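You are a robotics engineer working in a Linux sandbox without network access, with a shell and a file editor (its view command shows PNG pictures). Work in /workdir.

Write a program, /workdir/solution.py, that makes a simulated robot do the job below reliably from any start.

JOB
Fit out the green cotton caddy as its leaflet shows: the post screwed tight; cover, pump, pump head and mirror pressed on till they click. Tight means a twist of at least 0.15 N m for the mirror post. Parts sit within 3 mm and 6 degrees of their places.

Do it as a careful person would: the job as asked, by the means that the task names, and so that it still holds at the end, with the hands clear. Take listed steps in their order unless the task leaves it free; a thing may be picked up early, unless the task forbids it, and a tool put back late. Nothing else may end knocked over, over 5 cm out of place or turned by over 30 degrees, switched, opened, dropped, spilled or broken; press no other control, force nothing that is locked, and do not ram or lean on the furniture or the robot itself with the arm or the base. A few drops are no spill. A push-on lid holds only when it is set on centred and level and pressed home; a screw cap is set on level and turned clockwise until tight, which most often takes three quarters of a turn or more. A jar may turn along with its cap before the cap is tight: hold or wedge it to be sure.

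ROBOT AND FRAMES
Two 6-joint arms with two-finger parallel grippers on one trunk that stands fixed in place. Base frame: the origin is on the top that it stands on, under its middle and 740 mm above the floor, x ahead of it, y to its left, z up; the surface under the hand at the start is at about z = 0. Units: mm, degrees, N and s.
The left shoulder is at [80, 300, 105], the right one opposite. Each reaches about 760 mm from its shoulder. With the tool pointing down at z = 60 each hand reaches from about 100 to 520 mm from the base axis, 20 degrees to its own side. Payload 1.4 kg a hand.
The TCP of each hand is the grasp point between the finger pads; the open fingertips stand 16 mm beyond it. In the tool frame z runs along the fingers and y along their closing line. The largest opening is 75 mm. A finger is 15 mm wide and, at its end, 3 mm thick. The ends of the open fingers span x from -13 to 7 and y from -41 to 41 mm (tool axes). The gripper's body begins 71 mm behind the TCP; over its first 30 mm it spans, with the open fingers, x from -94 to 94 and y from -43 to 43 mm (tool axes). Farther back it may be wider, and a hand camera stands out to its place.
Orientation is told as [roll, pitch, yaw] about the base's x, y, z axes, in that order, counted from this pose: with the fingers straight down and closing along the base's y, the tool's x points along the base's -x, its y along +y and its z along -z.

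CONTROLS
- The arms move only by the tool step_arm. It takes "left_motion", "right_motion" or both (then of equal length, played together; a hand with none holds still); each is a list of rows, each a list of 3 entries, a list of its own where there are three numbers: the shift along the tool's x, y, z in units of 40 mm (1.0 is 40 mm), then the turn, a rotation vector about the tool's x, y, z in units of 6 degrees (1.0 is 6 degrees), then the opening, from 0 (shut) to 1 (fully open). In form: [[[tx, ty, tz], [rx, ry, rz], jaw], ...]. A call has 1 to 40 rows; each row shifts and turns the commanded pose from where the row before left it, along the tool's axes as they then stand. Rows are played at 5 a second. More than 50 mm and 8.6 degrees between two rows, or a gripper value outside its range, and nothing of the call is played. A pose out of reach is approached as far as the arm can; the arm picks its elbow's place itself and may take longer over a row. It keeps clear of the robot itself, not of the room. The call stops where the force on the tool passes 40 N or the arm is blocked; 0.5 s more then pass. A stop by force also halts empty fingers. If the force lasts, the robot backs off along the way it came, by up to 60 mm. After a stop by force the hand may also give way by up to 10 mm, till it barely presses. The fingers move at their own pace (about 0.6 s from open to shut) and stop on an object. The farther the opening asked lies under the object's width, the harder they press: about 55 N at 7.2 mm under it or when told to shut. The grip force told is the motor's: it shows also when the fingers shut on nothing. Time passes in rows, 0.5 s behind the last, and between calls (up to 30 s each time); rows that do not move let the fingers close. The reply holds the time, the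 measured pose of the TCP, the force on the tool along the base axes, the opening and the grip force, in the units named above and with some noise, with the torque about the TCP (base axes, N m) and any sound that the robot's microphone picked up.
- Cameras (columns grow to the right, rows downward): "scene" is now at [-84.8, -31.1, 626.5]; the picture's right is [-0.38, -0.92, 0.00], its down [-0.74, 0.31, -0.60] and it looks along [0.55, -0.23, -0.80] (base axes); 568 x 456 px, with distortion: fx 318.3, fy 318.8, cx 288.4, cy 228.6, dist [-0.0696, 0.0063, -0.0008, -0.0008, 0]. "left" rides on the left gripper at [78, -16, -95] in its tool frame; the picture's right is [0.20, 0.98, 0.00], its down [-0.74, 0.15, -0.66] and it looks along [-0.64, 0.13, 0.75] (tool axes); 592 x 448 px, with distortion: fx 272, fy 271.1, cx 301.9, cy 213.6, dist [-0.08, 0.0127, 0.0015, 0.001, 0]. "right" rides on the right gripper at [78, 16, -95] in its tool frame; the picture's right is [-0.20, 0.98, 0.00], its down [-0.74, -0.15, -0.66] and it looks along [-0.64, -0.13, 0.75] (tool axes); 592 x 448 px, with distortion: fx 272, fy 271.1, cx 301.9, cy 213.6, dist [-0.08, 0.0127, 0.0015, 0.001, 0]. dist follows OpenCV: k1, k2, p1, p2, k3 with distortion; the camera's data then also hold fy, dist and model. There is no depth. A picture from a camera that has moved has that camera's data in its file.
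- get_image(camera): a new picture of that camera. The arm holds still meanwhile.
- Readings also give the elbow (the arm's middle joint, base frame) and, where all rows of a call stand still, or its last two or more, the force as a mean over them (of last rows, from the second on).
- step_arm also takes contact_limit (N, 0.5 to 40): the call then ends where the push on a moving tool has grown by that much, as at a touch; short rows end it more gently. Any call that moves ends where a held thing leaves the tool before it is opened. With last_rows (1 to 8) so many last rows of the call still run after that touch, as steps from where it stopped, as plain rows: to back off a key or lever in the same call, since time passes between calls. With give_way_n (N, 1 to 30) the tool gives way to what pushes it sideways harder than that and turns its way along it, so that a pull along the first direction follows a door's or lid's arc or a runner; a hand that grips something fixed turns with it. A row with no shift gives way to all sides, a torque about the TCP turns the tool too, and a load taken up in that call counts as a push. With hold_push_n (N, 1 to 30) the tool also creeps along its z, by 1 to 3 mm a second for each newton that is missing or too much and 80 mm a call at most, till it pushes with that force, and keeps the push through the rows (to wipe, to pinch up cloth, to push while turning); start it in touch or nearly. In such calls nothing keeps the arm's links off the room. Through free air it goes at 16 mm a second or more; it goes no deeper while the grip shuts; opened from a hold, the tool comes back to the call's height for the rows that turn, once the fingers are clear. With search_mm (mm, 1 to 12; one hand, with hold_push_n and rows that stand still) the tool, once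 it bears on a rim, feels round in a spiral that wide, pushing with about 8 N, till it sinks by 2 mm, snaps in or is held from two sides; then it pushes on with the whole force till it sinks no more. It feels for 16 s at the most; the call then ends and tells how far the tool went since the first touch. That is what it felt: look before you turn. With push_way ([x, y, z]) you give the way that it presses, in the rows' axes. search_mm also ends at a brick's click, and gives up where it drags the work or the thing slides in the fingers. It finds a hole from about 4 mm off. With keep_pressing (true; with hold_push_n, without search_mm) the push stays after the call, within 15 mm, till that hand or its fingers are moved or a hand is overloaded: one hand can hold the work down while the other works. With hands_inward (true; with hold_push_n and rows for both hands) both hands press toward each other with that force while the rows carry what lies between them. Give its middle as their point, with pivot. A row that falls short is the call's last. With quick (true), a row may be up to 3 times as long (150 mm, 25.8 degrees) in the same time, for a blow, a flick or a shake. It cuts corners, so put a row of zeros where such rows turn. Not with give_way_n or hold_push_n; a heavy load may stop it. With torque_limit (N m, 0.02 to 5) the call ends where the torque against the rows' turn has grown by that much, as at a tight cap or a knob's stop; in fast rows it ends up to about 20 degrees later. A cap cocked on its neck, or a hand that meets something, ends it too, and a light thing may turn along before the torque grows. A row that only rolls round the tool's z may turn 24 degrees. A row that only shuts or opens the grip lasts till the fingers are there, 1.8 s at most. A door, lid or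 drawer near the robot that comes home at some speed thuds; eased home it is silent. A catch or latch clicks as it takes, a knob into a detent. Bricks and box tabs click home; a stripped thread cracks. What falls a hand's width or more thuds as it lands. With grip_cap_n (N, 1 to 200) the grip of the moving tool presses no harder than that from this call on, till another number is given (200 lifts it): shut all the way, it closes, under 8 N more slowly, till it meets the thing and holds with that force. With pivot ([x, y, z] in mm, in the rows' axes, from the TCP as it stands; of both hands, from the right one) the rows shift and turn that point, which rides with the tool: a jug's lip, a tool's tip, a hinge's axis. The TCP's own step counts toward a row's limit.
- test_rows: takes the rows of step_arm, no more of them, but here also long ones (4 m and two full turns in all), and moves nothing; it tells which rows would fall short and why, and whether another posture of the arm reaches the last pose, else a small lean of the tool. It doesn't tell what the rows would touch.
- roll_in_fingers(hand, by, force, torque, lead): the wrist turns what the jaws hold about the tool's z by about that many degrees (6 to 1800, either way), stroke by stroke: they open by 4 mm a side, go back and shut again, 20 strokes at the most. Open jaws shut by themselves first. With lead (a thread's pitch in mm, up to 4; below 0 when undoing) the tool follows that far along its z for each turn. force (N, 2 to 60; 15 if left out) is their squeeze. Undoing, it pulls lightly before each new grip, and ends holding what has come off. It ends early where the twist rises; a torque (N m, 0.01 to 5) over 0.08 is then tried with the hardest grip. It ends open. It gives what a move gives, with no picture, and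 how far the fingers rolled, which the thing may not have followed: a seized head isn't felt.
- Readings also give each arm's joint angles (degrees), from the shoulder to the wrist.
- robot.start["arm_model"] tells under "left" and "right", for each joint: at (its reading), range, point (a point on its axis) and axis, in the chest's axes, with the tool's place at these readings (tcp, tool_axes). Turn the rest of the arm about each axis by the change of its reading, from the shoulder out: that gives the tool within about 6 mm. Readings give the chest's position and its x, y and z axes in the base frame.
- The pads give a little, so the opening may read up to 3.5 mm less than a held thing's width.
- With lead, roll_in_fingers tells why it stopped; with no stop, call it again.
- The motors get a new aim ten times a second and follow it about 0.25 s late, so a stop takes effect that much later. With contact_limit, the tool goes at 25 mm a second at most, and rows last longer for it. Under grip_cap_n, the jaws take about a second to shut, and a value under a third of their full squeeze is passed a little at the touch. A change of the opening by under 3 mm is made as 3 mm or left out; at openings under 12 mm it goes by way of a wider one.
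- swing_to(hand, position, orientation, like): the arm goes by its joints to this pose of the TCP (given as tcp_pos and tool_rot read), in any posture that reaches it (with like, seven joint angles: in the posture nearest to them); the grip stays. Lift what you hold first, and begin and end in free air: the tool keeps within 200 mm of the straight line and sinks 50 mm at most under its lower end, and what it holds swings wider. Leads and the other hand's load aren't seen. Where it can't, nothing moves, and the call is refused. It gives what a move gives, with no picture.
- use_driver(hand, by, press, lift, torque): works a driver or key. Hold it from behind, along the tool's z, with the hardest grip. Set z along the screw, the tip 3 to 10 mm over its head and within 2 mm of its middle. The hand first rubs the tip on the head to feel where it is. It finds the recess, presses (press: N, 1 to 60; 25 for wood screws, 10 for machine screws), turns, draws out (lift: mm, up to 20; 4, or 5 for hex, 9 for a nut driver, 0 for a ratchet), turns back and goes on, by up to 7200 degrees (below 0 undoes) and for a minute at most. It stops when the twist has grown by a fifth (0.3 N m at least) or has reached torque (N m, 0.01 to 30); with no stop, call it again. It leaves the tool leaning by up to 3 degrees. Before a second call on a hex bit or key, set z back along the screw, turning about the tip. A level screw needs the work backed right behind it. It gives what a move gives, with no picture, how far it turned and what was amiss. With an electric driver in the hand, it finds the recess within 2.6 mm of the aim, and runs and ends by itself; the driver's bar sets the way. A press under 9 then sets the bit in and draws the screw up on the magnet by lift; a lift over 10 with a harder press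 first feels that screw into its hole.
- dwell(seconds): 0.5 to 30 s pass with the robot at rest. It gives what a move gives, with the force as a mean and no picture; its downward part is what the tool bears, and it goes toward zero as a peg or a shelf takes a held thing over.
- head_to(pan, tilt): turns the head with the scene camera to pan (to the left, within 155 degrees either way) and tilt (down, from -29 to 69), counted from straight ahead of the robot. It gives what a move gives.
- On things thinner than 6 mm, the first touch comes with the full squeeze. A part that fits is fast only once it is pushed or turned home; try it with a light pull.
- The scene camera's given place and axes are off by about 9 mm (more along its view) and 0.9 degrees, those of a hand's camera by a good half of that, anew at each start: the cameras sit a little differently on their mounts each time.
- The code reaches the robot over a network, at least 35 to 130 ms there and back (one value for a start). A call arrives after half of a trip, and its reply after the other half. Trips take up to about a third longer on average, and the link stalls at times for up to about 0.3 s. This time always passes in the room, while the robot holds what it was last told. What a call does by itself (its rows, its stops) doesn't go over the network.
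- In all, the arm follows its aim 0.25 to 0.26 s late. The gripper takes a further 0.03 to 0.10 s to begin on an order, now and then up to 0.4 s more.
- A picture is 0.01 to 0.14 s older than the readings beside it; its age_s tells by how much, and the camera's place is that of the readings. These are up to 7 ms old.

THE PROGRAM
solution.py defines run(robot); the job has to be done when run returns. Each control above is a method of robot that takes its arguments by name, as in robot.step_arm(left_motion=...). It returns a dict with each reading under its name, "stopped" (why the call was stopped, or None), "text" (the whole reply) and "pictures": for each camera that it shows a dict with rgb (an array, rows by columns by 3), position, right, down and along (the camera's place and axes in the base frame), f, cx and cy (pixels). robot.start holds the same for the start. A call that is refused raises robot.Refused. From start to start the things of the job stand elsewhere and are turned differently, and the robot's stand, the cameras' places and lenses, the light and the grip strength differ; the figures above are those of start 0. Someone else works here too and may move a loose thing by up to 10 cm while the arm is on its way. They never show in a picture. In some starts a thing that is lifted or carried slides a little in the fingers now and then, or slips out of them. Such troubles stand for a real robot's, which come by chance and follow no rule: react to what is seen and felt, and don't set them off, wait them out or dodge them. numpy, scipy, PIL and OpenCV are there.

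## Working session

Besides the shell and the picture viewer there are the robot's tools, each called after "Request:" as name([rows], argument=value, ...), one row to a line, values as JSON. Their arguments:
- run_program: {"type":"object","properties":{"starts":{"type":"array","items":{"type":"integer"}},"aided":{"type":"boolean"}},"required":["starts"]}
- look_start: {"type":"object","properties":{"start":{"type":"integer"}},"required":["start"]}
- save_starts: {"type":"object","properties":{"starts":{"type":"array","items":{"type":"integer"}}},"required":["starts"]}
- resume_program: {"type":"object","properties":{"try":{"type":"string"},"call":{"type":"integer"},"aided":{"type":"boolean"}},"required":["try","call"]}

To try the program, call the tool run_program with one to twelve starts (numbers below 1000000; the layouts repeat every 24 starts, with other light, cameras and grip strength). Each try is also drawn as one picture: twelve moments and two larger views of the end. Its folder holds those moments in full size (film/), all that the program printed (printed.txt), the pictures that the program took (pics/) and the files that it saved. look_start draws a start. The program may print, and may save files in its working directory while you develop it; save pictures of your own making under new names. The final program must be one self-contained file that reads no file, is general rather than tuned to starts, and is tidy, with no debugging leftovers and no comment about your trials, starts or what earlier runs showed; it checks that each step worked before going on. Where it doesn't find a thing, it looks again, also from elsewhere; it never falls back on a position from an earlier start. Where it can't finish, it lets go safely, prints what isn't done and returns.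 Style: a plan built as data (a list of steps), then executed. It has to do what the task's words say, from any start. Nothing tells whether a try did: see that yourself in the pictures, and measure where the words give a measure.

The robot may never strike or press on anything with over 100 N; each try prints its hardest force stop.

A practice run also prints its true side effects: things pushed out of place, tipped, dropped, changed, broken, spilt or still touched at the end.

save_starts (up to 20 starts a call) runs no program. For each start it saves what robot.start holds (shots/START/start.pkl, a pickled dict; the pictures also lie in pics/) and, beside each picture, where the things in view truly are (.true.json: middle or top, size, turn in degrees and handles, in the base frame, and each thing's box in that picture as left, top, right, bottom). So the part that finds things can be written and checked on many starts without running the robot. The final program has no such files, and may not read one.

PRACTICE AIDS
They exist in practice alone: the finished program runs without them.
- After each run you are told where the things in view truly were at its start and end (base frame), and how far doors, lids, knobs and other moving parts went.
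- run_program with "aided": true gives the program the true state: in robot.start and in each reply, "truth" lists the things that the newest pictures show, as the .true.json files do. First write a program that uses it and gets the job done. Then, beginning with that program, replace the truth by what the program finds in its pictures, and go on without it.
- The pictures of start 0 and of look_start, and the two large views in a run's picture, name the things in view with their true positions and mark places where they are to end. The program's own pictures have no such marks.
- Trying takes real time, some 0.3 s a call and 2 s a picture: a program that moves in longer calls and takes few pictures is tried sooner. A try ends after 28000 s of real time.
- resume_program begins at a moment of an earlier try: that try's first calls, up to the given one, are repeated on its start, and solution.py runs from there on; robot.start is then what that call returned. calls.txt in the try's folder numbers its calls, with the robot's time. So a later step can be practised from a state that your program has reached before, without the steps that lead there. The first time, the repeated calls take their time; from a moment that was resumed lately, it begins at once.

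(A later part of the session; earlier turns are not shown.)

Request:
run_program(starts=[2,3,4,8,12,13,14,15,16,17,18,19], aided=true)

```text
start 2: the program ran to its end; ended at 1031 s after 853 calls; force stops 0; side effects: none; picture: runs/020_start2/film.png
truly, at the start (base frame, mm): caddy base middle [281.0, -55.0, 16.0], turned -87.0 degrees; ring dish middle [383.0, -45.0, 7.0], turned -94.0 degrees; pad tube middle [156.0, 36.0, 39.0], turned -68.0 degrees; bud pot middle [296.0, 129.0, 20.0], turned -93.0 degrees; toner bottle middle [532.0, 135.0, 35.0], turned -88.0 degrees; cotton pad stack middle [191.0, 202.0, 15.0], turned -88.0 degrees; cotton pad stack middle [455.0, 211.0, 15.0], turned -106.0 degrees; cotton bud bundle middle [454.0, 141.0, 36.0], turned -96.0 degrees; tube lid middle [392.0, 62.0, 14.0], turned -100.0 degrees; face brush middle [284.0, -344.0, 78.0], turned -99.0 degrees; cream spatula middle [334.0, -352.0, 68.0], turned -9.0 degrees; mirror post middle [182.0, -185.0, 49.0], turned -111.0 degrees; toner pump middle [235.0, -336.0, 39.0], turned -99.0 degrees; bud cover middle [457.0, -151.0, 27.0], turned -102.0 degrees; pump head middle [376.0, -148.0, 11.0], turned -72.0 degrees; swivel mirror middle [390.0, -361.0, 84.0], turned -99.0 degrees
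truly, at the end (base frame, mm): caddy base middle [281.0, -55.0, 16.0], turned -87.0 degrees; ring dish middle [299.0, -154.0, 26.0], turned -100.0 degrees; pad tube middle [275.0, 42.0, 44.0], turned -48.0 degrees; bud pot middle [280.0, -27.0, 25.0], turned -114.0 degrees; toner bottle middle [284.0, -90.0, 40.0], turned -177.0 degrees; cotton pad stack middle [275.0, 41.0, 54.0], turned -150.0 degrees; cotton pad stack middle [275.0, 43.0, 24.0], turned 173.0 degrees; cotton bud bundle middle [279.0, -26.0, 45.0], turned -131.0 degrees; tube lid middle [275.0, 42.0, 90.0], turned -100.0 degrees; face brush middle [257.0, -136.0, 57.0], turned -33.0 degrees; cream spatula middle [259.0, -170.0, 47.0], turned 93.0 degrees; mirror post middle [299.0, -153.0, 71.0], turned -64.0 degrees; toner pump middle [284.0, -90.0, 58.0], turned -90.0 degrees; bud cover middle [280.0, -27.0, 62.0], turned -56.0 degrees; pump head middle [284.0, -90.0, 94.0], turned -84.0 degrees; swivel mirror middle [299.0, -153.0, 151.0], turned -87.0 degrees

start 3: the program ran to its end; ended at 1144 s after 2439 calls; force stops 0; side effects: none; picture: runs/020_start3/film.png
truly, at the start (base frame, mm): caddy base middle [237.0, -49.0, 16.0], turned -83.0 degrees; ring dish middle [376.0, -159.0, 7.0], turned -88.0 degrees; pad tube middle [300.0, 147.0, 39.0], turned -96.0 degrees; bud pot middle [461.0, 9.0, 20.0], turned -109.0 degrees; toner bottle middle [514.0, 163.0, 35.0], turned -128.0 degrees; cotton pad stack middle [188.0, 221.0, 15.0], turned -119.0 degrees; cotton pad stack middle [358.0, 230.0, 15.0], turned -95.0 degrees; cotton bud bundle middle [470.0, 92.0, 36.0], turned -90.0 degrees; tube lid middle [391.0, 96.0, 14.0], turned -79.0 degrees;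 face brush middle [291.0, -337.0, 78.0], turned -83.0 degrees; cream spatula middle [341.0, -331.0, 68.0], turned 7.0 degrees; mirror post middle [317.0, -247.0, 49.0], turned -70.0 degrees; toner pump middle [241.0, -343.0, 39.0], turned -83.0 degrees; bud cover middle [469.0, -152.0, 27.0], turned -94.0 degrees; pump head middle [458.0, -268.0, 11.0], turned -93.0 degrees; swivel mirror middle [397.0, -324.0, 84.0], turned -83.0 degrees
truly, at the end (base frame, mm): caddy base middle [237.0, -50.0, 16.0], turned -83.0 degrees; ring dish middle [261.0, -147.0, 26.0], turned -75.0 degrees; pad tube middle [224.0, 46.0, 44.0], turned -121.0 degrees; bud pot middle [233.0, -22.0, 25.0], turned -87.0 degrees; toner bottle middle [241.0, -84.0, 40.0], turned -173.0 degrees; cotton pad stack middle [224.0, 45.0, 24.0], turned -82.0 degrees; cotton pad stack middle [224.0, 46.0, 54.0], turned -140.0 degrees; cotton bud bundle middle [233.0, -23.0, 45.0], turned -126.0 degrees; tube lid middle [224.0, 46.0, 90.0], turned -106.0 degrees; face brush middle [219.0, -132.0, 57.0], turned -12.0 degrees; cream spatula middle [223.0, -166.0, 47.0], turned 97.0 degrees; mirror post middle [262.0, -146.0, 71.0], turned 24.0 degrees; toner pump middle [241.0, -84.0, 58.0], turned -50.0 degrees; bud cover middle [233.0, -22.0, 62.0], turned -41.0 degrees; pump head middle [241.0, -84.0, 94.0], turned -17.0 degrees; swivel mirror middle [262.0, -146.0, 151.0], turned -82.0 degrees
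Trying again: no hand can bring the bottle to its place.
Trying again: no hand can bring the pump to its place.

start 4: the program ran to its end; ended at 1031 s after 695 calls; force stops 0; side effects: none; picture: runs/020_start4/film.png
truly, at the start (base frame, mm): caddy base middle [250.0, -53.0, 16.0], turned -96.0 degrees; ring dish middle [356.0, -188.0, 7.0], turned -74.0 degrees; pad tube middle [287.0, 139.0, 39.0], turned -96.0 degrees; bud pot middle [435.0, 3.0, 20.0], turned -111.0 degrees; toner bottle middle [454.0, 149.0, 35.0], turned -111.0 degrees; cotton pad stack middle [253.0, 223.0, 15.0], turned -86.0 degrees; cotton pad stack middle [373.0, 214.0, 15.0], turned -79.0 degrees; cotton bud bundle middle [474.0, 82.0, 36.0], turned -96.0 degrees; tube lid middle [370.0, 123.0, 14.0], turned -97.0 degrees; face brush middle [327.0, -323.0, 78.0], turned -108.0 degrees; cream spatula middle [375.0, -338.0, 68.0], turned -18.0 degrees; mirror post middle [285.0, -223.0, 49.0], turned -77.0 degrees; toner pump middle [279.0, -308.0, 39.0], turned -108.0 degrees; bud cover middle [440.0, -148.0, 27.0], turned -73.0 degrees; pump head middle [473.0, -238.0, 11.0], turned -86.0 degrees; swivel mirror middle [429.0, -355.0, 84.0], turned -108.0 degrees
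truly, at the end (base frame, mm): caddy base middle [250.0, -53.0, 16.0], turned -96.0 degrees; ring dish middle [251.0, -152.0, 26.0], turned -43.0 degrees; pad tube middle [260.0, 43.0, 44.0], turned -113.0 degrees; bud pot middle [253.0, -25.0, 25.0], turned -131.0 degrees; toner bottle middle [245.0, -86.0, 40.0], turned 174.0 degrees; cotton pad stack middle [260.0, 44.0, 54.0], turned -116.0 degrees; cotton pad stack middle [260.0, 44.0, 24.0], turned -115.0 degrees; cotton bud bundle middle [251.0, -25.0, 45.0], turned -127.0 degrees; tube lid middle [260.0, 43.0, 90.0], turned -117.0 degrees; face brush middle [213.0, -128.0, 57.0], turned -55.0 degrees; cream spatula middle [209.0, -163.0, 47.0], turned 85.0 degrees; mirror post middle [252.0, -152.0, 71.0], turned 4.0 degrees; toner pump middle [245.0, -86.0, 58.0], turned -42.0 degrees; bud cover middle [253.0, -25.0, 62.0], turned -40.0 degrees; pump head middle [245.0, -86.0, 94.0], turned -32.0 degrees; swivel mirror middle [252.0, -152.0, 151.0], turned -96.0 degrees

start 8: the program ran to its end; ended at 543 s after 426 calls; force stops 0; side effects: none; picture: runs/020_start8/film.png
truly, at the start (base frame, mm): caddy base middle [237.0, -57.0, 16.0], turned -112.0 degrees; ring dish middle [392.0, -71.0, 7.0], turned -95.0 degrees; pad tube middle [186.0, 138.0, 39.0], turned -67.0 degrees; bud pot middle [379.0, 54.0, 20.0], turned -87.0 degrees; toner bottle middle [479.0, 223.0, 35.0], turned -113.0 degrees; cotton pad stack middle [235.0, 220.0, 15.0], turned -92.0 degrees; cotton pad stack middle [409.0, 145.0, 15.0], turned -104.0 degrees; cotton bud bundle middle [466.0, 77.0, 36.0], turned -93.0 degrees; tube lid middle [288.0, 136.0, 14.0], turned -88.0 degrees; face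 brush middle [371.0, -329.0, 78.0], turned -70.0 degrees; cream spatula middle [418.0, -312.0, 68.0], turned 20.0 degrees; mirror post middle [250.0, -256.0, 49.0], turned -88.0 degrees; toner pump middle [324.0, -346.0, 39.0], turned -70.0 degrees; bud cover middle [469.0, -61.0, 27.0], turned -94.0 degrees; pump head middle [420.0, -138.0, 11.0], turned -122.0 degrees; swivel mirror middle [471.0, -293.0, 84.0], turned -70.0 degrees
truly, at the end (base frame, mm): caddy base middle [208.0, 453.0, 38.0], turned -64.0 degrees; ring dish middle [259.0, 370.0, 60.0], turned -23.0 degrees; pad tube middle [186.0, 138.0, 39.0], turned -67.0 degrees; bud pot middle [455.0, 83.0, 20.0], turned -46.0 degrees; toner bottle middle [479.0, 223.0, 35.0], turned -113.0 degrees; cotton pad stack middle [235.0, 220.0, 15.0], turned -92.0 degrees; cotton pad stack middle [409.0, 145.0, 15.0], turned -104.0 degrees; cotton bud bundle middle [502.0, 87.0, 36.0], turned -104.0 degrees; tube lid middle [288.0, 136.0, 14.0], turned -88.0 degrees; face brush middle [371.0, -329.0, 78.0], turned -70.0 degrees; cream spatula middle [418.0, -312.0, 68.0], turned 20.0 degrees; mirror post middle [250.0, 371.0, 105.0], turned 48.0 degrees; toner pump middle [324.0, -346.0, 39.0], turned -70.0 degrees; bud cover middle [469.0, -61.0, 27.0], turned -94.0 degrees; pump head middle [420.0, -138.0, 11.0], turned -122.0 degrees; swivel mirror middle [471.0, -293.0, 84.0], turned -70.0 degrees
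Trying again: the pot is not where it was.
Not fitted: pot, bottle, tube, pads 1, pads 2, bundle, pump, cover, head, lid, spatula, brush, mirror (a pose is out of the right hand's reach).

start 12: the program ran to its end; ended at 997 s after 722 calls; force stops 0; side effects: none; picture: runs/020_start12/film.png
truly, at the start (base frame, mm): caddy base middle [279.0, -57.0, 16.0], turned -97.0 degrees; ring dish middle [452.0, -42.0, 7.0], turned -82.0 degrees; pad tube middle [214.0, 138.0, 39.0], turned -119.0 degrees; bud pot middle [387.0, 45.0, 20.0], turned -90.0 degrees; toner bottle middle [485.0, 163.0, 35.0], turned -71.0 degrees; cotton pad stack middle [226.0, 224.0, 15.0], turned -82.0 degrees; cotton pad stack middle [405.0, 146.0, 15.0], turned -115.0 degrees; cotton bud bundle middle [462.0, 71.0, 36.0], turned -91.0 degrees; tube lid middle [323.0, 136.0, 14.0], turned -88.0 degrees; face brush middle [334.0, -334.0, 78.0], turned -88.0 degrees; cream spatula middle [384.0, -335.0, 68.0], turned 2.0 degrees; mirror post middle [313.0, -254.0, 49.0], turned -68.0 degrees; toner pump middle [284.0, -335.0, 39.0], turned -88.0 degrees; bud cover middle [478.0, -154.0, 27.0], turned -94.0 degrees; pump head middle [473.0, -221.0, 11.0], turned -71.0 degrees; swivel mirror middle [441.0, -331.0, 84.0], turned -88.0 degrees
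truly, at the end (base frame, mm): caddy base middle [279.0, -57.0, 16.0], turned -98.0 degrees; ring dish middle [278.0, -157.0, 26.0], turned -83.0 degrees; pad tube middle [291.0, 39.0, 44.0], turned -123.0 degrees; bud pot middle [282.0, -28.0, 25.0], turned -77.0 degrees; toner bottle middle [274.0, -91.0, 40.0], turned 172.0 degrees; cotton pad stack middle [291.0, 39.0, 24.0], turned -103.0 degrees; cotton pad stack middle [291.0, 40.0, 54.0], turned -124.0 degrees; cotton bud bundle middle [282.0, -27.0, 45.0], turned -117.0 degrees; tube lid middle [291.0, 40.0, 90.0], turned -105.0 degrees; face brush middle [240.0, -132.0, 57.0], turned -40.0 degrees; cream spatula middle [236.0, -166.0, 47.0], turned 82.0 degrees; mirror post middle [279.0, -157.0, 71.0], turned 15.0 degrees; toner pump middle [274.0, -91.0, 58.0], turned -54.0 degrees; bud cover middle [282.0, -28.0, 62.0], turned -63.0 degrees; pump head middle [274.0, -91.0, 94.0], turned -39.0 degrees; swivel mirror middle [279.0, -157.0, 151.0], turned -97.0 degrees

start 13: the program ran to its end; ended at 975 s after 645 calls; force stops 0; side effects: none; picture: runs/020_start13/film.png
truly, at the start (base frame, mm): caddy base middle [254.0, -48.0, 16.0], turned -95.0 degrees; ring dish middle [364.0, -109.0, 7.0], turned -61.0 degrees; pad tube middle [286.0, 141.0, 39.0], turned -93.0 degrees; bud pot middle [440.0, 4.0, 20.0], turned -73.0 degrees; toner bottle middle [483.0, 191.0, 35.0], turned -105.0 degrees; cotton pad stack middle [183.0, 217.0, 15.0], turned -90.0 degrees; cotton pad stack middle [363.0, 234.0, 15.0], turned -87.0 degrees; cotton bud bundle middle [494.0, 123.0, 36.0], turned -75.0 degrees; tube lid middle [386.0, 122.0, 14.0], turned -74.0 degrees; face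 brush middle [381.0, -302.0, 78.0], turned -70.0 degrees; cream spatula middle [435.0, -305.0, 68.0], turned -3.0 degrees; mirror post middle [348.0, -237.0, 49.0], turned -99.0 degrees; toner pump middle [335.0, -300.0, 39.0], turned -93.0 degrees; bud cover middle [458.0, -86.0, 27.0], turned -105.0 degrees; pump head middle [411.0, -185.0, 11.0], turned -94.0 degrees; swivel mirror middle [492.0, -308.0, 84.0], turned -93.0 degrees
truly, at the end (base frame, mm): caddy base middle [254.0, -48.0, 16.0], turned -96.0 degrees; ring dish middle [257.0, -147.0, 26.0], turned -56.0 degrees; pad tube middle [263.0, 48.0, 44.0], turned -108.0 degrees; bud pot middle [256.0, -20.0, 25.0], turned -93.0 degrees; toner bottle middle [250.0, -81.0, 40.0], turned 174.0 degrees; cotton pad stack middle [263.0, 48.0, 54.0], turned -153.0 degrees; cotton pad stack middle [262.0, 48.0, 24.0], turned -125.0 degrees; cotton bud bundle middle [255.0, -19.0, 45.0], turned -111.0 degrees; tube lid middle [263.0, 48.0, 90.0], turned -95.0 degrees; face brush middle [218.0, -124.0, 57.0], turned -24.0 degrees; cream spatula middle [215.0, -158.0, 47.0], turned 84.0 degrees; mirror post middle [257.0, -148.0, 71.0], turned -30.0 degrees; toner pump middle [250.0, -81.0, 58.0], turned -46.0 degrees; bud cover middle [256.0, -20.0, 62.0], turned -79.0 degrees; pump head middle [250.0, -81.0, 94.0], turned -65.0 degrees; swivel mirror middle [257.0, -148.0, 151.0], turned -95.0 degrees

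start 14: the program ran to its end; ended at 1229 s after 2677 calls; force stops 0; side effects: none; picture: runs/020_start14/film.png
truly, at the start (base frame, mm): caddy base middle [246.0, -49.0, 16.0], turned -88.0 degrees; ring dish middle [390.0, -130.0, 7.0], turned -84.0 degrees; pad tube middle [287.0, 137.0, 39.0], turned -94.0 degrees; bud pot middle [431.0, 14.0, 20.0], turned -91.0 degrees; toner bottle middle [478.0, 169.0, 35.0], turned -124.0 degrees; cotton pad stack middle [180.0, 242.0, 15.0], turned -61.0 degrees; cotton pad stack middle [279.0, 239.0, 15.0], turned -102.0 degrees; cotton bud bundle middle [483.0, 95.0, 36.0], turned -97.0 degrees; tube lid middle [382.0, 135.0, 14.0], turned -95.0 degrees; face brush middle [275.0, -333.0, 78.0], turned -75.0 degrees; cream spatula middle [323.0, -320.0, 68.0], turned 15.0 degrees; mirror post middle [322.0, -242.0, 49.0], turned -61.0 degrees; toner pump middle [227.0, -346.0, 39.0], turned -75.0 degrees; bud cover middle [475.0, -66.0, 27.0], turned -75.0 degrees; pump head middle [396.0, -209.0, 11.0], turned -57.0 degrees; swivel mirror middle [378.0, -305.0, 84.0], turned -75.0 degrees
truly, at the end (base frame, mm): caddy base middle [246.0, -49.0, 16.0], turned -88.0 degrees; ring dish middle [263.0, -148.0, 26.0], turned -75.0 degrees; pad tube middle [242.0, 48.0, 44.0], turned -113.0 degrees; bud pot middle [245.0, -21.0, 25.0], turned -114.0 degrees; toner bottle middle [247.0, -82.0, 40.0], turned -178.0 degrees; cotton pad stack middle [242.0, 47.0, 54.0], turned -55.0 degrees; cotton pad stack middle [242.0, 47.0, 24.0], turned -112.0 degrees; cotton bud bundle middle [244.0, -21.0, 45.0], turned -131.0 degrees; tube lid middle [242.0, 48.0, 90.0], turned -122.0 degrees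; face brush middle [275.0, -333.0, 78.0], turned -75.0 degrees; cream spatula middle [322.0, -320.0, 68.0], turned 15.0 degrees; mirror post middle [263.0, -147.0, 71.0], turned 30.0 degrees; toner pump middle [247.0, -82.0, 58.0], turned 95.0 degrees; bud cover middle [245.0, -21.0, 62.0], turned -32.0 degrees; pump head middle [247.0, -82.0, 94.0], turned -22.0 degrees; swivel mirror middle [378.0, -305.0, 84.0], turned -75.0 degrees
Trying again: the pads 1 is not where it was.
Trying again: the hand does not get down to the spatula.
Trying again: the spatula does not go in.
Trying again: the hand does not get down to the spatula.
Trying again: the hand does not get down to the spatula.
Not fitted: spatula, brush, mirror (the hand does not get down to the spatula).

start 15: the program ran to its end; ended at 1144 s after 2178 calls; force stops 0; side effects: none; picture: runs/020_start15/film.png
truly, at the start (base frame, mm): caddy base middle [263.0, -158.0, 16.0], turned -76.0 degrees; ring dish middle [389.0, -177.0, 7.0], turned -70.0 degrees; pad tube middle [192.0, 52.0, 39.0], turned -121.0 degrees; bud pot middle [471.0, -113.0, 20.0], turned -99.0 degrees; toner bottle middle [437.0, 106.0, 35.0], turned -103.0 degrees; cotton pad stack middle [188.0, 143.0, 15.0], turned -65.0 degrees; cotton pad stack middle [293.0, 132.0, 15.0], turned -85.0 degrees; cotton bud bundle middle [473.0, 32.0, 36.0], turned -86.0 degrees; tube lid middle [335.0, 37.0, 14.0], turned -99.0 degrees; cream spatula middle [313.0, -395.0, 68.0], turned 10.0 degrees; mirror post middle [300.0, -327.0, 49.0], turned -90.0 degrees; bud cover middle [459.0, -253.0, 27.0], turned -90.0 degrees; pump head middle [455.0, -332.0, 11.0], turned -112.0 degrees; swivel mirror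 middle [369.0, -385.0, 84.0], turned -80.0 degrees; drawer divider middle [411.0, 276.0, 17.0], turned -90.0 degrees; drawer divider middle [455.0, 276.0, 17.0], turned -90.0 degrees
truly, at the end (base frame, mm): caddy base middle [263.0, -158.0, 16.0], turned -76.0 degrees; ring dish middle [299.0, -251.0, 26.0], turned -79.0 degrees; pad tube middle [239.0, -64.0, 44.0], turned -123.0 degrees; bud pot middle [256.0, -131.0, 25.0], turned -83.0 degrees; toner bottle middle [271.0, -191.0, 40.0], turned -168.0 degrees; cotton pad stack middle [239.0, -64.0, 24.0], turned -77.0 degrees; cotton pad stack middle [238.0, -64.0, 54.0], turned -115.0 degrees; cotton bud bundle middle [255.0, -131.0, 45.0], turned -119.0 degrees; tube lid middle [239.0, -64.0, 90.0], turned -68.0 degrees; face brush middle [254.0, -242.0, 57.0], turned 7.0 degrees; cream spatula middle [262.0, -276.0, 47.0], turned -76.0 degrees; mirror post middle [299.0, -251.0, 71.0], turned -29.0 degrees; toner pump middle [271.0, -191.0, 58.0], turned 70.0 degrees; bud cover middle [256.0, -131.0, 62.0], turned -38.0 degrees; pump head middle [271.0, -191.0, 94.0], turned -66.0 degrees; swivel mirror middle [299.0, -251.0, 151.0], turned -76.0 degrees

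start 16: the program ran to its end; ended at 1026 s after 1605 calls; force stops 0; side effects: none; picture: runs/020_start16/film.png
truly, at the start (base frame, mm): caddy base middle [229.0, -49.0, 16.0], turned -111.0 degrees; ring dish middle [385.0, -65.0, 7.0], turned -88.0 degrees; pad tube middle [290.0, 140.0, 39.0], turned -90.0 degrees; bud pot middle [474.0, 0.0, 20.0], turned -101.0 degrees; toner bottle middle [460.0, 173.0, 35.0], turned -124.0 degrees; cotton pad stack middle [207.0, 172.0, 15.0], turned -68.0 degrees; cotton pad stack middle [374.0, 223.0, 15.0], turned -86.0 degrees; cotton bud bundle middle [486.0, 107.0, 36.0], turned -98.0 degrees; tube lid middle [378.0, 107.0, 14.0], turned -85.0 degrees; face brush middle [308.0, -335.0, 78.0], turned -83.0 degrees; cream spatula middle [358.0, -329.0, 68.0], turned 7.0 degrees; mirror post middle [394.0, -240.0, 49.0], turned -117.0 degrees; toner pump middle [258.0, -341.0, 39.0], turned -83.0 degrees; bud cover middle [415.0, -148.0, 27.0], turned -112.0 degrees; pump head middle [460.0, -233.0, 11.0], turned -121.0 degrees; swivel mirror middle [414.0, -322.0, 84.0], turned -83.0 degrees
truly, at the end (base frame, mm): caddy base middle [229.0, -50.0, 16.0], turned -111.0 degrees; ring dish middle [205.0, -147.0, 26.0], turned -90.0 degrees; pad tube middle [263.0, 41.0, 44.0], turned -108.0 degrees; bud pot middle [238.0, -23.0, 25.0], turned -127.0 degrees; toner bottle middle [216.0, -81.0, 40.0], turned 159.0 degrees; cotton pad stack middle [262.0, 42.0, 54.0], turned -64.0 degrees; cotton pad stack middle [263.0, 41.0, 24.0], turned -131.0 degrees; cotton bud bundle middle [238.0, -23.0, 45.0], turned -137.0 degrees; tube lid middle [262.0, 41.0, 90.0], turned -107.0 degrees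; face brush middle [175.0, -114.0, 57.0], turned -30.0 degrees; cream spatula middle [163.0, -146.0, 47.0], turned 70.0 degrees; mirror post middle [206.0, -147.0, 71.0], turned -20.0 degrees; toner pump middle [216.0, -81.0, 58.0], turned -31.0 degrees; bud cover middle [238.0, -23.0, 62.0], turned -77.0 degrees; pump head middle [216.0, -81.0, 94.0], turned -75.0 degrees; swivel mirror middle [414.0, -322.0, 84.0], turned -83.0 degrees
Trying again: no hand can bring the pump to its place.
Trying again: the hand does not get down to the spatula.
Trying again: no hand can bring the mirror to its place.
Trying again: no hand can bring the mirror to its place.
Trying again: no hand can bring the mirror to its place.
Trying again: no hand can bring the mirror to its place.
Not fitted: mirror (no hand can bring the mirror to its place).

start 17: the program ran to its end; ended at 985 s after 831 calls; force stops 0; side effects: none; picture: runs/020_start17/film.png
truly, at the start (base frame, mm): caddy base middle [292.0, -55.0, 16.0], turned -91.0 degrees; ring dish middle [381.0, -76.0, 7.0], turned -83.0 degrees; pad tube middle [189.0, 78.0, 39.0], turned -85.0 degrees; bud pot middle [465.0, -6.0, 20.0], turned -61.0 degrees; toner bottle middle [538.0, 151.0, 35.0], turned -87.0 degrees; cotton pad stack middle [211.0, 262.0, 15.0], turned -58.0 degrees; cotton pad stack middle [456.0, 221.0, 15.0], turned -122.0 degrees; cotton bud bundle middle [475.0, 112.0, 36.0], turned -106.0 degrees; tube lid middle [386.0, 113.0, 14.0], turned -88.0 degrees; face brush middle [365.0, -324.0, 78.0], turned -70.0 degrees; cream spatula middle [412.0, -306.0, 68.0], turned 20.0 degrees; mirror post middle [236.0, -239.0, 49.0], turned -118.0 degrees; toner pump middle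 [318.0, -341.0, 39.0], turned -70.0 degrees; bud cover middle [479.0, -140.0, 27.0], turned -110.0 degrees; pump head middle [388.0, -181.0, 11.0], turned -108.0 degrees; swivel mirror middle [466.0, -286.0, 84.0], turned -70.0 degrees
truly, at the end (base frame, mm): caddy base middle [292.0, -56.0, 16.0], turned -91.0 degrees; ring dish middle [303.0, -155.0, 26.0], turned -88.0 degrees; pad tube middle [293.0, 42.0, 44.0], turned -73.0 degrees; bud pot middle [292.0, -28.0, 25.0], turned -47.0 degrees; toner bottle middle [291.0, -89.0, 40.0], turned 179.0 degrees; cotton pad stack middle [292.0, 42.0, 54.0], turned -44.0 degrees; cotton pad stack middle [292.0, 42.0, 24.0], turned -159.0 degrees; cotton bud bundle middle [290.0, -28.0, 45.0], turned -136.0 degrees; tube lid middle [292.0, 42.0, 90.0], turned -106.0 degrees; face brush middle [262.0, -134.0, 57.0], turned -10.0 degrees; cream spatula middle [262.0, -169.0, 47.0], turned 89.0 degrees; mirror post middle [303.0, -155.0, 71.0], turned -34.0 degrees; toner pump middle [291.0, -89.0, 58.0], turned -47.0 degrees; bud cover middle [292.0, -28.0, 62.0], turned -66.0 degrees; pump head middle [291.0, -89.0, 94.0], turned -100.0 degrees; swivel mirror middle [303.0, -155.0, 151.0], turned -91.0 degrees
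Trying again: the hand does not get down to the spatula.

start 18: the program ran to its end; ended at 1053 s after 1173 calls; force stops 0; side effects: none; picture: runs/020_start18/film.png
truly, at the start (base frame, mm): caddy base middle [260.0, -42.0, 16.0], turned -92.0 degrees; ring dish middle [360.0, -75.0, 7.0], turned -76.0 degrees; pad tube middle [284.0, 148.0, 39.0], turned -92.0 degrees; bud pot middle [424.0, 7.0, 20.0], turned -92.0 degrees; toner bottle middle [454.0, 141.0, 35.0], turned -82.0 degrees; cotton pad stack middle [192.0, 171.0, 15.0], turned -103.0 degrees; cotton pad stack middle [362.0, 194.0, 15.0], turned -72.0 degrees; cotton bud bundle middle [453.0, 72.0, 36.0], turned -92.0 degrees; tube lid middle [371.0, 102.0, 14.0], turned -90.0 degrees; face brush middle [334.0, -305.0, 78.0], turned -79.0 degrees; cream spatula middle [384.0, -295.0, 68.0], turned 15.0 degrees; mirror post middle [221.0, -230.0, 49.0], turned -96.0 degrees; toner pump middle [284.0, -315.0, 39.0], turned -79.0 degrees; bud cover middle [452.0, -89.0, 27.0], turned -79.0 degrees; pump head middle [462.0, -206.0, 11.0], turned -69.0 degrees; swivel mirror middle [439.0, -285.0, 84.0], turned -79.0 degrees
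truly, at the end (base frame, mm): caddy base middle [261.0, -42.0, 16.0], turned -92.0 degrees; ring dish middle [269.0, -141.0, 26.0], turned -76.0 degrees; pad tube middle [264.0, 55.0, 44.0], turned -109.0 degrees; bud pot middle [262.0, -15.0, 25.0], turned -65.0 degrees; toner bottle middle [259.0, -77.0, 40.0], turned 178.0 degrees; cotton pad stack middle [263.0, 55.0, 24.0], turned -139.0 degrees; cotton pad stack middle [265.0, 55.0, 54.0], turned -110.0 degrees; cotton bud bundle middle [261.0, -15.0, 45.0], turned -121.0 degrees; tube lid middle [264.0, 55.0, 90.0], turned -107.0 degrees; face brush middle [230.0, -120.0, 57.0], turned -31.0 degrees; cream spatula middle [228.0, -155.0, 47.0], turned 88.0 degrees; mirror post middle [270.0, -142.0, 71.0], turned -18.0 degrees; toner pump middle [259.0, -77.0, 58.0], turned -42.0 degrees; bud cover middle [262.0, -15.0, 62.0], turned -52.0 degrees; pump head middle [259.0, -77.0, 94.0], turned -33.0 degrees; swivel mirror middle [270.0, -142.0, 151.0], turned -92.0 degrees
Trying again: the pot is not where it was.
Trying again: the hand does not get down to the cover.

start 19: the program ran to its end; ended at 1167 s after 1818 calls; force stops 0; side effects: none; picture: runs/020_start19/film.png
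truly, at the start (base frame, mm): caddy base middle [249.0, -47.0, 16.0], turned -84.0 degrees; ring dish middle [355.0, -147.0, 7.0], turned -84.0 degrees; pad tube middle [177.0, 162.0, 39.0], turned -106.0 degrees; bud pot middle [391.0, 54.0, 20.0], turned -83.0 degrees; toner bottle middle [475.0, 211.0, 35.0], turned -92.0 degrees; cotton pad stack middle [278.0, 226.0, 15.0], turned -101.0 degrees; cotton pad stack middle [407.0, 232.0, 15.0], turned -88.0 degrees; cotton bud bundle middle [464.0, 41.0, 36.0], turned -82.0 degrees; tube lid middle [337.0, 143.0, 14.0], turned -96.0 degrees; face brush middle [337.0, -345.0, 78.0], turned -70.0 degrees; cream spatula middle [381.0, -328.0, 68.0], turned 20.0 degrees; mirror post middle [295.0, -247.0, 49.0], turned -87.0 degrees; toner pump middle [290.0, -362.0, 39.0], turned -70.0 degrees; bud cover middle [434.0, -138.0, 27.0], turned -102.0 degrees; pump head middle [382.0, -236.0, 11.0], turned -82.0 degrees; swivel mirror middle [438.0, -309.0, 84.0], turned -70.0 degrees
truly, at the end (base frame, mm): caddy base middle [249.0, -47.0, 16.0], turned -84.0 degrees; ring dish middle [272.0, -145.0, 26.0], turned -76.0 degrees; pad tube middle [239.0, 50.0, 44.0], turned -110.0 degrees; bud pot middle [246.0, -19.0, 25.0], turned -121.0 degrees; toner bottle middle [252.0, -80.0, 40.0], turned -174.0 degrees; cotton pad stack middle [240.0, 50.0, 54.0], turned -133.0 degrees; cotton pad stack middle [240.0, 50.0, 24.0], turned -134.0 degrees; cotton bud bundle middle [245.0, -18.0, 45.0], turned -109.0 degrees; tube lid middle [239.0, 50.0, 90.0], turned -121.0 degrees; face brush middle [229.0, -129.0, 57.0], turned -3.0 degrees; cream spatula middle [233.0, -163.0, 47.0], turned 97.0 degrees; mirror post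 middle [272.0, -144.0, 71.0], turned -2.0 degrees; toner pump middle [252.0, -80.0, 58.0], turned -39.0 degrees; bud cover middle [246.0, -19.0, 62.0], turned -55.0 degrees; pump head middle [252.0, -80.0, 94.0], turned -76.0 degrees; swivel mirror middle [272.0, -144.0, 151.0], turned -84.0 degrees
```

```bash
cd /workdir; awk '/STEP post/{f=1} f' runs/020_start8/out.txt | grep -v -E "  held|  caddy|WATCH" | tail -42 | cut -c1-250
```

```text
[157 326]   turn 1 z 106.7 twist 0.1 [-15.   8.   5.]
[158 328]   turn 1 z 106.5 twist 0.01 [-10.   5.   5.]
[166 349]   turn 2 z 107.1 twist 0.11 [-19.  16.   7.]
[167 352]   turn 2 z 107.0 twist 0.1 [-7. 11. 13.]
[168 355]   turn 2 z 107.0 twist 0.09 [-13.   4.   6.]
[169 358]   turn 2 z 106.6 twist 0.05 [  6. -12.   9.]
[177 378]   turn 3 z 106.8 twist 0.09 [ 4. 26.  9.]
[178 381]    SAYS step_arm None the right forearm leant on something, up to 4 N
[178 381]   turn 3 z 106.7 twist 0.12 [-12.   3.   2.]
[179 384]   turn 3 z 106.5 twist 0.08 [-38.  15.   5.]
[180 387]   turn 3 z 106.1 twist 0.05 [-7. -4.  7.]
[188 407]   turn 4 z 108.1 twist 0.08 [-10.  14.   7.]
[189 410]   turn 4 z 108.0 twist 0.06 [-9.  7.  4.]
[190 413]   turn 4 z 108.1 twist 0.07 [-14.  -6.   5.]
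[191 416]   turn 4 z 107.6 twist 0.05 [ 2. -1.  7.]
[200 439]   turn 5 z 107.3 twist 0.08 [-14.  22.   9.]
[201 442]   turn 5 z 107.3 twist 0.05 [  3. -14.   3.]
[202 444]   turn 5 z 107.2 twist 0.02 [-7. 16.  8.]
[203 447]   turn 5 z 106.6 twist 0.01 [ -8. -10.   7.]
[211 468]   turn 6 z 107.0 twist 0.44 [-22.  17.  44.]
[212 469]    SAYS step_arm None left hand out of reach, approached as far as the arm can: row 2 (row 2: the arm would meet the other arm; short by 17.0 mm and 3.0 degrees)
[216 473]   seated [-0.3 -0.6  0.2  0.1  0.5  0. ] [0.67, 0.98, 151.0]
[216 473]   true [(array([98.7, 11.9, 23. ]), 0)]
[216 473] SNAP 2
[216 473] STEP pot left tilt 10 cost 3.4
[223 510]    TRUTH caddy base [237.0, -57.0, 16.0] -> [291.0, 15.0, 20.0] yaw -157.0 tilt 6
[223 510]    TRUTH ring dish [211.0, -153.0, 26.0] -> [205.0, -35.0, 28.0] yaw -117.0 tilt 6
[223 510]    TRUTH cotton bud bundle [466.0, 77.0, 36.0] -> [488.0, 84.0, 36.0] yaw -100.0 tilt 0
[223 510]    TRUTH mirror post [211.0, -153.0, 71.0] -> [207.0, -40.0, 73.0] yaw -46.0 tilt 6
[223 510]   part pads 1 [ 1.4  0.9 -0.7  0.   0.   0. ] [0.7, 0.9, 155.0]
[223 510]   part bundle [ 5.4 -1.8  0.3  0.   0.   0. ] [0.29, 0.1, 103.0]
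[223 510]   part pot [-3.4  5.   0.1  0.   0.   0. ] [0.23, 0.0, 362.0]
[223 510]   part pot [ 12.7 -13.7   0.1   0.    0.    0. ] [0.22, 0.09, 276.0]
[223 510] TROUBLE the pot is not where it was
[227 519]    TRUTH caddy base [291.0, 15.0, 20.0] -> [231.0, 431.0, 140.0] yaw -60.0 tilt 19
[227 519]    TRUTH ring dish [205.0, -35.0, 28.0] -> [289.0, 351.0, 121.0] yaw -19.0 tilt 19
[227 519]    TRUTH cotton bud bundle [488.0, 84.0, 36.0] -> [502.0, 87.0, 36.0] yaw -104.0 tilt 0
[227 519]    TRUTH mirror post [207.0, -40.0, 73.0] -> [291.0, 337.0, 165.0] yaw 48.0 tilt 19
[233 528]    TRUTH ring dish [289.0, 352.0, 119.0] -> [288.0, 352.0, 117.0] yaw -19.0 tilt 21
[233 528]    TRUTH mirror post [290.0, 337.0, 163.0] -> [289.0, 336.0, 160.0] yaw 48.0 tilt 21
[233 528] SURVEY missing ['tube', 'pads 2', 'bundle'] cadd 0 leaf -1 rack -1 pump 695 brus 717 spat 741 mirr 771 dish 3 post 16 pot 633 bott 645 pads 468 cove 679 head 666 lid 483
[235 542] real s 637
```

View /workdir/runs/020_start8/film.png

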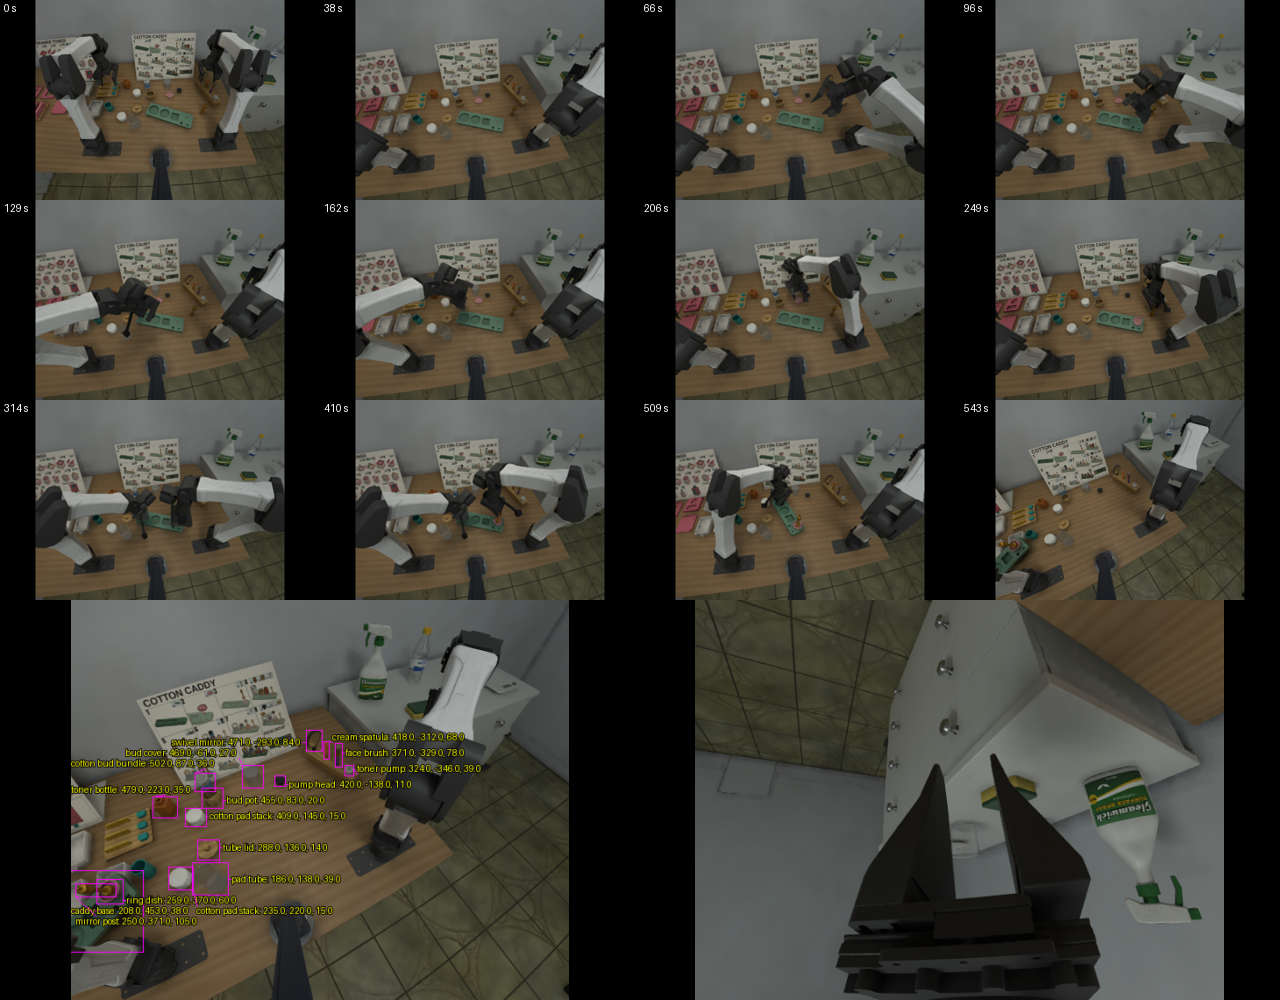

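```bash
cd /workdir; awk '/STEP post/{f=1} f' runs/020_start8/out.txt | grep -v -E "  held|  caddy|WATCH|part" | head -16 | cut -c1-200; for d in runs/019* runs/020*; do echo $d $(grep -h "holding" $d/out.txt | cut -d' ' -f5-7) $(grep -h " turn " $d/out.txt | awk '{printf "%s:%s/%s ", $4,$6,$8}' | tr ' ' '\n' | awk -F: '{a[$1]=$2; n=$1} END{for(i=0;i<=n;i++)printf "%s ",a[i]}'); done | cut -c1-200; grep -h SAYS runs/020*/out.txt | grep -v "heard: snap" | sed 's/^[^S]*SAYS//; s/[0-9.]\+/N/g' | cut -c1-150 | sort | uniq -c | sort -rn
```

```text
[111 238] STEP post right tilt 0 cost 1.7
[116 245]  replan post right tilt 0 cost 1.7
[120 248]   grasp off [-0.   0.7  0.  -0.2 -0.   0. ]
[123 253]   width 21.1 27.0
[129 262]   at 10 0 [-1.7  0.6 13. ]
[132 266]   at 10 1 [-2.9  1.6  9.7] free [-0.8  0.8 12.5] bias [ 0.5 -0.6  0. ] [1.  3.7 8.8]
[135 270]   at 10 2 [ 1.1 -1.1  4.8] free [-1.2 -1.9 11.2] bias [1.3 0.7 0. ] [-0.3  1.2  4.9]
[137 273]   push 0 [ 1.  -0.2  4.7] [ 2.1 -0.9  3.1]
[138 274]   low [ 1.2 -0.7  4.6]
[140 285]    SAYS step_arm None left hand out of reach, approached as far as the arm can: row 20 (row 20: the arm would meet the other arm; short by 4.0 mm and 0.0 degrees)
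[143 289]   holding 30.000000000000018 -5.588223393912087 [ 1.1 -4.1  8.5]
[144 292]    SAYS step_arm None the right forearm leant on something, up to 5 N
[144 292]   turn 0 z 107.3 twist 0.08 [-11.  13.   6.]
[145 294]   turn 0 z 107.2 twist 0.11 [-16.   3.   5.]
[146 297]   turn 0 z 106.9 twist 0.07 [-11.   5.   2.]
[147 299]   turn 0 z 107.0 twist 0.0 [ 6. 18.  5.]
runs/019_start0
runs/019_start1 holding 30.000000000000018 -27.69446732385096 106.9/0.07 106.4/0.08 105.6/0.07 105.4/-0.12 105.8/0.01 105.5/-0.14 105.4/0.28
runs/019_start11 holding 30.00000000000003 -96.63102080961778 105.3/-0.06 105.2/0.04 104.7/-0.0 103.8/0.11 102.9/0.07 101.4/0.08 100.2/0.28
runs/019_start2 holding 30.000000000000018 -49.87084509778931 106.6/-0.02 106.0/-0.08 104.7/0.02 103.8/0.03 102.8/0.03 101.9/0.07 101.4/0.25
runs/019_start5 holding 30.000000000000018 -27.017127740193757 107.1/0.02 105.7/0.03 103.5/0.01 101.5/0.1 99.9/0.12 98.8/0.07 97.2/0.28
runs/019_start6 holding 30.000000000000018 -8.703944587791664 107.2/-0.04 105.9/0.03 104.4/-0.08 103.1/0.02 102.7/0.02 102.9/0.01 103.0/0.33
runs/019_start7 holding 30.000000000000018 -14.506156133591332 105.9/0.05 105.3/-0.02 105.2/0.01 105.0/0.03 104.8/0.02 103.3/0.05 101.4/0.34
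runs/019_start9 holding 30.000000000000018 -12.850982416730732 106.2/-0.02 105.0/-0.03 103.3/-0.02 102.2/0.1 101.5/0.11 99.3/0.1 98.0/0.54
runs/020_start12 holding 30.000000000000018 -1.003258924467243 106.2/0.01 106.3/0.03 106.0/0.04 103.8/0.02 101.9/0.08 100.5/0.05 100.3/0.33
runs/020_start13 holding 30.000000000000018 -18.258363847857954 108.8/-0.07 108.9/0.05 107.7/-0.04 107.0/0.06 106.4/-0.04 105.0/0.07 103.8/0.25
runs/020_start14 holding 30.000000000000018 -39.88015643919235 106.3/-0.0 106.1/-0.03 104.9/0.02 103.7/-0.05 102.3/-0.07 101.7/-0.03 100.3/0.25
runs/020_start15 holding 30.000000000000018 -17.492875591204577 108.0/0.08 107.5/0.07 107.4/0.1 107.5/0.0 109.1/0.05 110.6/0.06 110.4/0.43
runs/020_start16 holding 30.000000000000018 -37.104464127733344 109.5/0.16 108.8/0.15 107.8/0.13 108.5/0.19 109.0/0.22 109.3/0.17 110.4/0.45
runs/020_start17 holding 30.000000000000018 -79.20093586404242 105.5/0.1 103.8/0.14 102.7/0.08 101.6/0.07 100.6/0.13 100.6/0.05 100.9/0.29
runs/020_start18 holding 30.000000000000018 -20.280998898075417 105.2/0.05 103.3/0.08 101.7/0.01 100.2/0.09 98.0/0.09 97.0/0.13 96.6/0.29
runs/020_start19 holding 30.000000000000018 -23.095886039629036 107.7/0.07 107.0/0.09 107.5/0.05 106.6/0.05 104.7/0.03 103.4/0.01 101.5/0.33
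runs/020_start2 holding 30.000000000000018 -49.748135392502704 106.7/0.13 105.3/0.07 104.7/0.02 103.5/0.03 102.5/0.09 101.8/0.0 101.5/0.27
runs/020_start3 holding 30.000000000000018 -57.32963791698594 105.6/0.08 105.1/-0.05 105.6/-0.01 106.0/0.11 106.0/0.04 105.6/0.07 106.0/0.32
runs/020_start4 holding 30.00000000000003 -36.27159218876352 107.0/0.06 106.7/0.07 105.7/0.04 105.6/0.05 106.1/0.09 105.7/0.08 105.0/0.36
runs/020_start8 holding 30.000000000000018 -5.588223393912087 107.0/0.0 106.5/0.01 106.6/0.05 106.1/0.05 107.6/0.05 106.6/0.01 107.0/0.44
      3  step_arm None the right forearm leant on something, up to N N
      2  step_arm None left hand out of reach, approached as far as the arm can: row N (row N: the arm would meet the other arm; short by N mm and N degrees)
```

```bash
cd /workdir; grep -B7 "TROUBLE the hand does not get down" runs/020_start1{4,6,7,8}/out.txt | grep -v -E "SURVEY|SNAP|true|seated" | cut -c6-190 | head -52
```

```text
020_start14/out.txt-[540 1064]   part brush [-0.5  1.3 -0.1  0.3 -0.1  0. ] [0.51, 0.91, 96.0]
020_start14/out.txt-[540 1064]   part mirror [ 1.4 -0.7 -0.1  0.   0.   0.4] [0.55, 0.21, 147.0]
020_start14/out.txt-[540 1064]   part spatula [ 0.1  2.5 -0.   0.8 -0.6  0.3] [0.79, 0.96, 64.0]
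020_start14/out.txt-[540 1064]  replan spatula right tilt 10 cost 2.6
020_start14/out.txt-[542 1066]   part spatula [-0.2 -0.7 -0.1  0.1 -0.2 -0.8] [0.76, 0.88, 63.0]
020_start14/out.txt-[544 1068]   part spatula [-0.6 -0.5 -0.  -1.  -6.4  0.7] [0.49, 0.76, 55.0]
020_start14/out.txt-[544 1068]   grasp off [-8.   0.4  1.7 -0.9  6.5  0.9]
020_start14/out.txt:[544 1068] TROUBLE the hand does not get down to the spatula

020_start14/out.txt-[631 1187]   part brush [ 0.4 -0.4  0.1 -0.2 -0.   0. ] [0.58, 0.89, 105.0]
020_start14/out.txt-[631 1187]   part mirror [-0.2 -0.4 -0.1  0.   0.  -0.1] [0.58, 0.22, 142.0]
020_start14/out.txt-[631 1187]   part spatula [ 0.4  0.7 -0.   0.4  2.1 -0.5] [0.7, 0.93, 57.0]
020_start14/out.txt-[631 1187]  replan spatula right tilt 10 cost 2.6
020_start14/out.txt-[633 1189]   part spatula [-0.2 -0.2 -0.1 -0.   0.2 -0.3] [0.75, 0.85, 61.0]
020_start14/out.txt-[635 1191]   part spatula [-0.4  0.2 -0.1 -0.7 -5.5  0.4] [0.46, 0.7, 70.0]
020_start14/out.txt-[635 1191]   grasp off [-6.4 -1.2  2.3 -0.5  5.3  0.4]
020_start14/out.txt:[635 1191] TROUBLE the hand does not get down to the spatula

020_start14/out.txt-[643 1203]   part brush [-0.1  0.2  0.2  0.1  0.  -0. ] [0.64, 0.84, 112.0]
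020_start14/out.txt-[643 1203]   part mirror [ 0.2  0.1 -0.   0.   0.   0.1] [0.59, 0.17, 146.0]
020_start14/out.txt-[643 1203]   part spatula [ 3.  -0.6  0.   0.2  3.7 -0.2] [0.67, 0.93, 52.0]
020_start14/out.txt-[643 1203]  replan spatula right tilt 10 cost 2.6
020_start14/out.txt-[645 1205]   part spatula [-0.1 -0.6 -0.  -0.1  0.5  0.7] [0.72, 0.79, 62.0]
020_start14/out.txt-[647 1207]   part spatula [-0.3  1.1 -0.1  0.1 -6.1  1.6] [0.5, 0.75, 69.0]
020_start14/out.txt-[647 1207]   grasp off [-7.2 -0.6  3.5  0.3  6.4  2. ]
020_start14/out.txt:[647 1207] TROUBLE the hand does not get down to the spatula

020_start16/out.txt-[519 919]   part brush [ 2.9 -0.5  0.  -0.2 -1.2  0. ] [0.49, 0.98, 87.0]
020_start16/out.txt-[519 919]   part mirror [-3.4 -3.3 -0.3  0.   0.   0. ] [0.54, 0.27, 142.0]
020_start16/out.txt-[519 919]   part spatula [ 0.2 -0.5 -0.  -0.7 -0.3  1.9] [0.76, 0.98, 67.0]
020_start16/out.txt-[519 919]  replan spatula right tilt 10 cost 2.1
020_start16/out.txt-[521 921]   part spatula [-0.  -0.5  0.  -0.1  0.   0.4] [0.73, 0.93, 63.0]
020_start16/out.txt-[523 923]   part spatula [ 0.3 -1.7 -0.   0.4  8.5 -5.4] [0.49, 0.81, 57.0]
020_start16/out.txt-[523 923]   grasp off [10.8  0.2 -2.4 -0.8 -8.6 -5.3]
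020_start16/out.txt:[523 923] TROUBLE the hand does not get down to the spatula

020_start17/out.txt-[517 860]   part brush [ 4.3 -1.2 -0.3 -0.6 -2.6 -0. ] [0.37, 0.91, 28.0]
020_start17/out.txt-[517 860]   part mirror [ 1.7 -2.2 -0.3  0.   0.   0.8] [0.52, 0.22, 184.0]
020_start17/out.txt-[517 860]   part spatula [ 2.3  1.   0.  -0.  -0.   0.5] [0.81, 0.96, 82.0]
020_start17/out.txt-[517 860]  replan spatula right tilt 10 cost 3.3
020_start17/out.txt-[519 862]   part spatula [ 0.4  0.2 -0.  -0.2 -0.4 -0.3] [0.8, 0.96, 90.0]
020_start17/out.txt-[521 864]   part spatula [-0.9 -0.7 -0.1 -1.  -5.6  2. ] [0.41, 0.92, 74.0]
020_start17/out.txt-[521 864]   grasp off [-8.3 -1.9  0.9 -0.5  5.6  2. ]
020_start17/out.txt:[521 864] TROUBLE the hand does not get down to the spatula

020_start18/out.txt-[432 795] STEP cover right tilt 10 cost 2.5
020_start18/out.txt-[436 800]   part head [ 3.5 -1.1 -0.1  0.   0.   0. ] [0.6, 0.81, 79.0]
020_start18/out.txt-[436 800]   part cover [ 1.1 -2.3 -0.7  0.   0.   0. ] [0.65, 0.95, 176.0]
020_start18/out.txt-[436 800]  replan cover right tilt 10 cost 2.5
020_start18/out.txt-[438 802]   part cover [-0.1 -0.3 -1.   0.   0.   0. ] [0.71, 0.94, 148.0]
020_start18/out.txt-[440 804]   part cover [-0.4  1.  -1.1  0.   0.   0. ] [0.74, 0.94, 170.0]
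020_start18/out.txt-[440 804]   grasp off [-3.6 -1.  -5.  -0.1 -0.7  0.1]
```

```bash
cd /workdir; ls runs/020_start8/film; python - <<'E'
import cv2,glob,numpy as np
f=sorted(glob.glob('/workdir/runs/020_start8/film/*'))
ims=[cv2.imread(x) for x in (f[8],f[9])];print(ims[0].shape)
h,w=ims[0].shape[:2]
cv2.imwrite('/workdir/v/s.png',np.hstack([cv2.resize(np.clip(i[int(.25*h):int(.85*h),int(.25*w):int(.85*w)]*1.6,0,255).astype(np.uint8),None,fx=2,fy=2) for i in ims]))
E
```

```text
00_0s.png
01_38s.png
02_66s.png
03_96s.png
04_129s.png
05_162s.png
06_206s.png
07_249s.png
08_314s.png
09_410s.png
10_509s.png
11_543s.png
(400, 640, 3)
```

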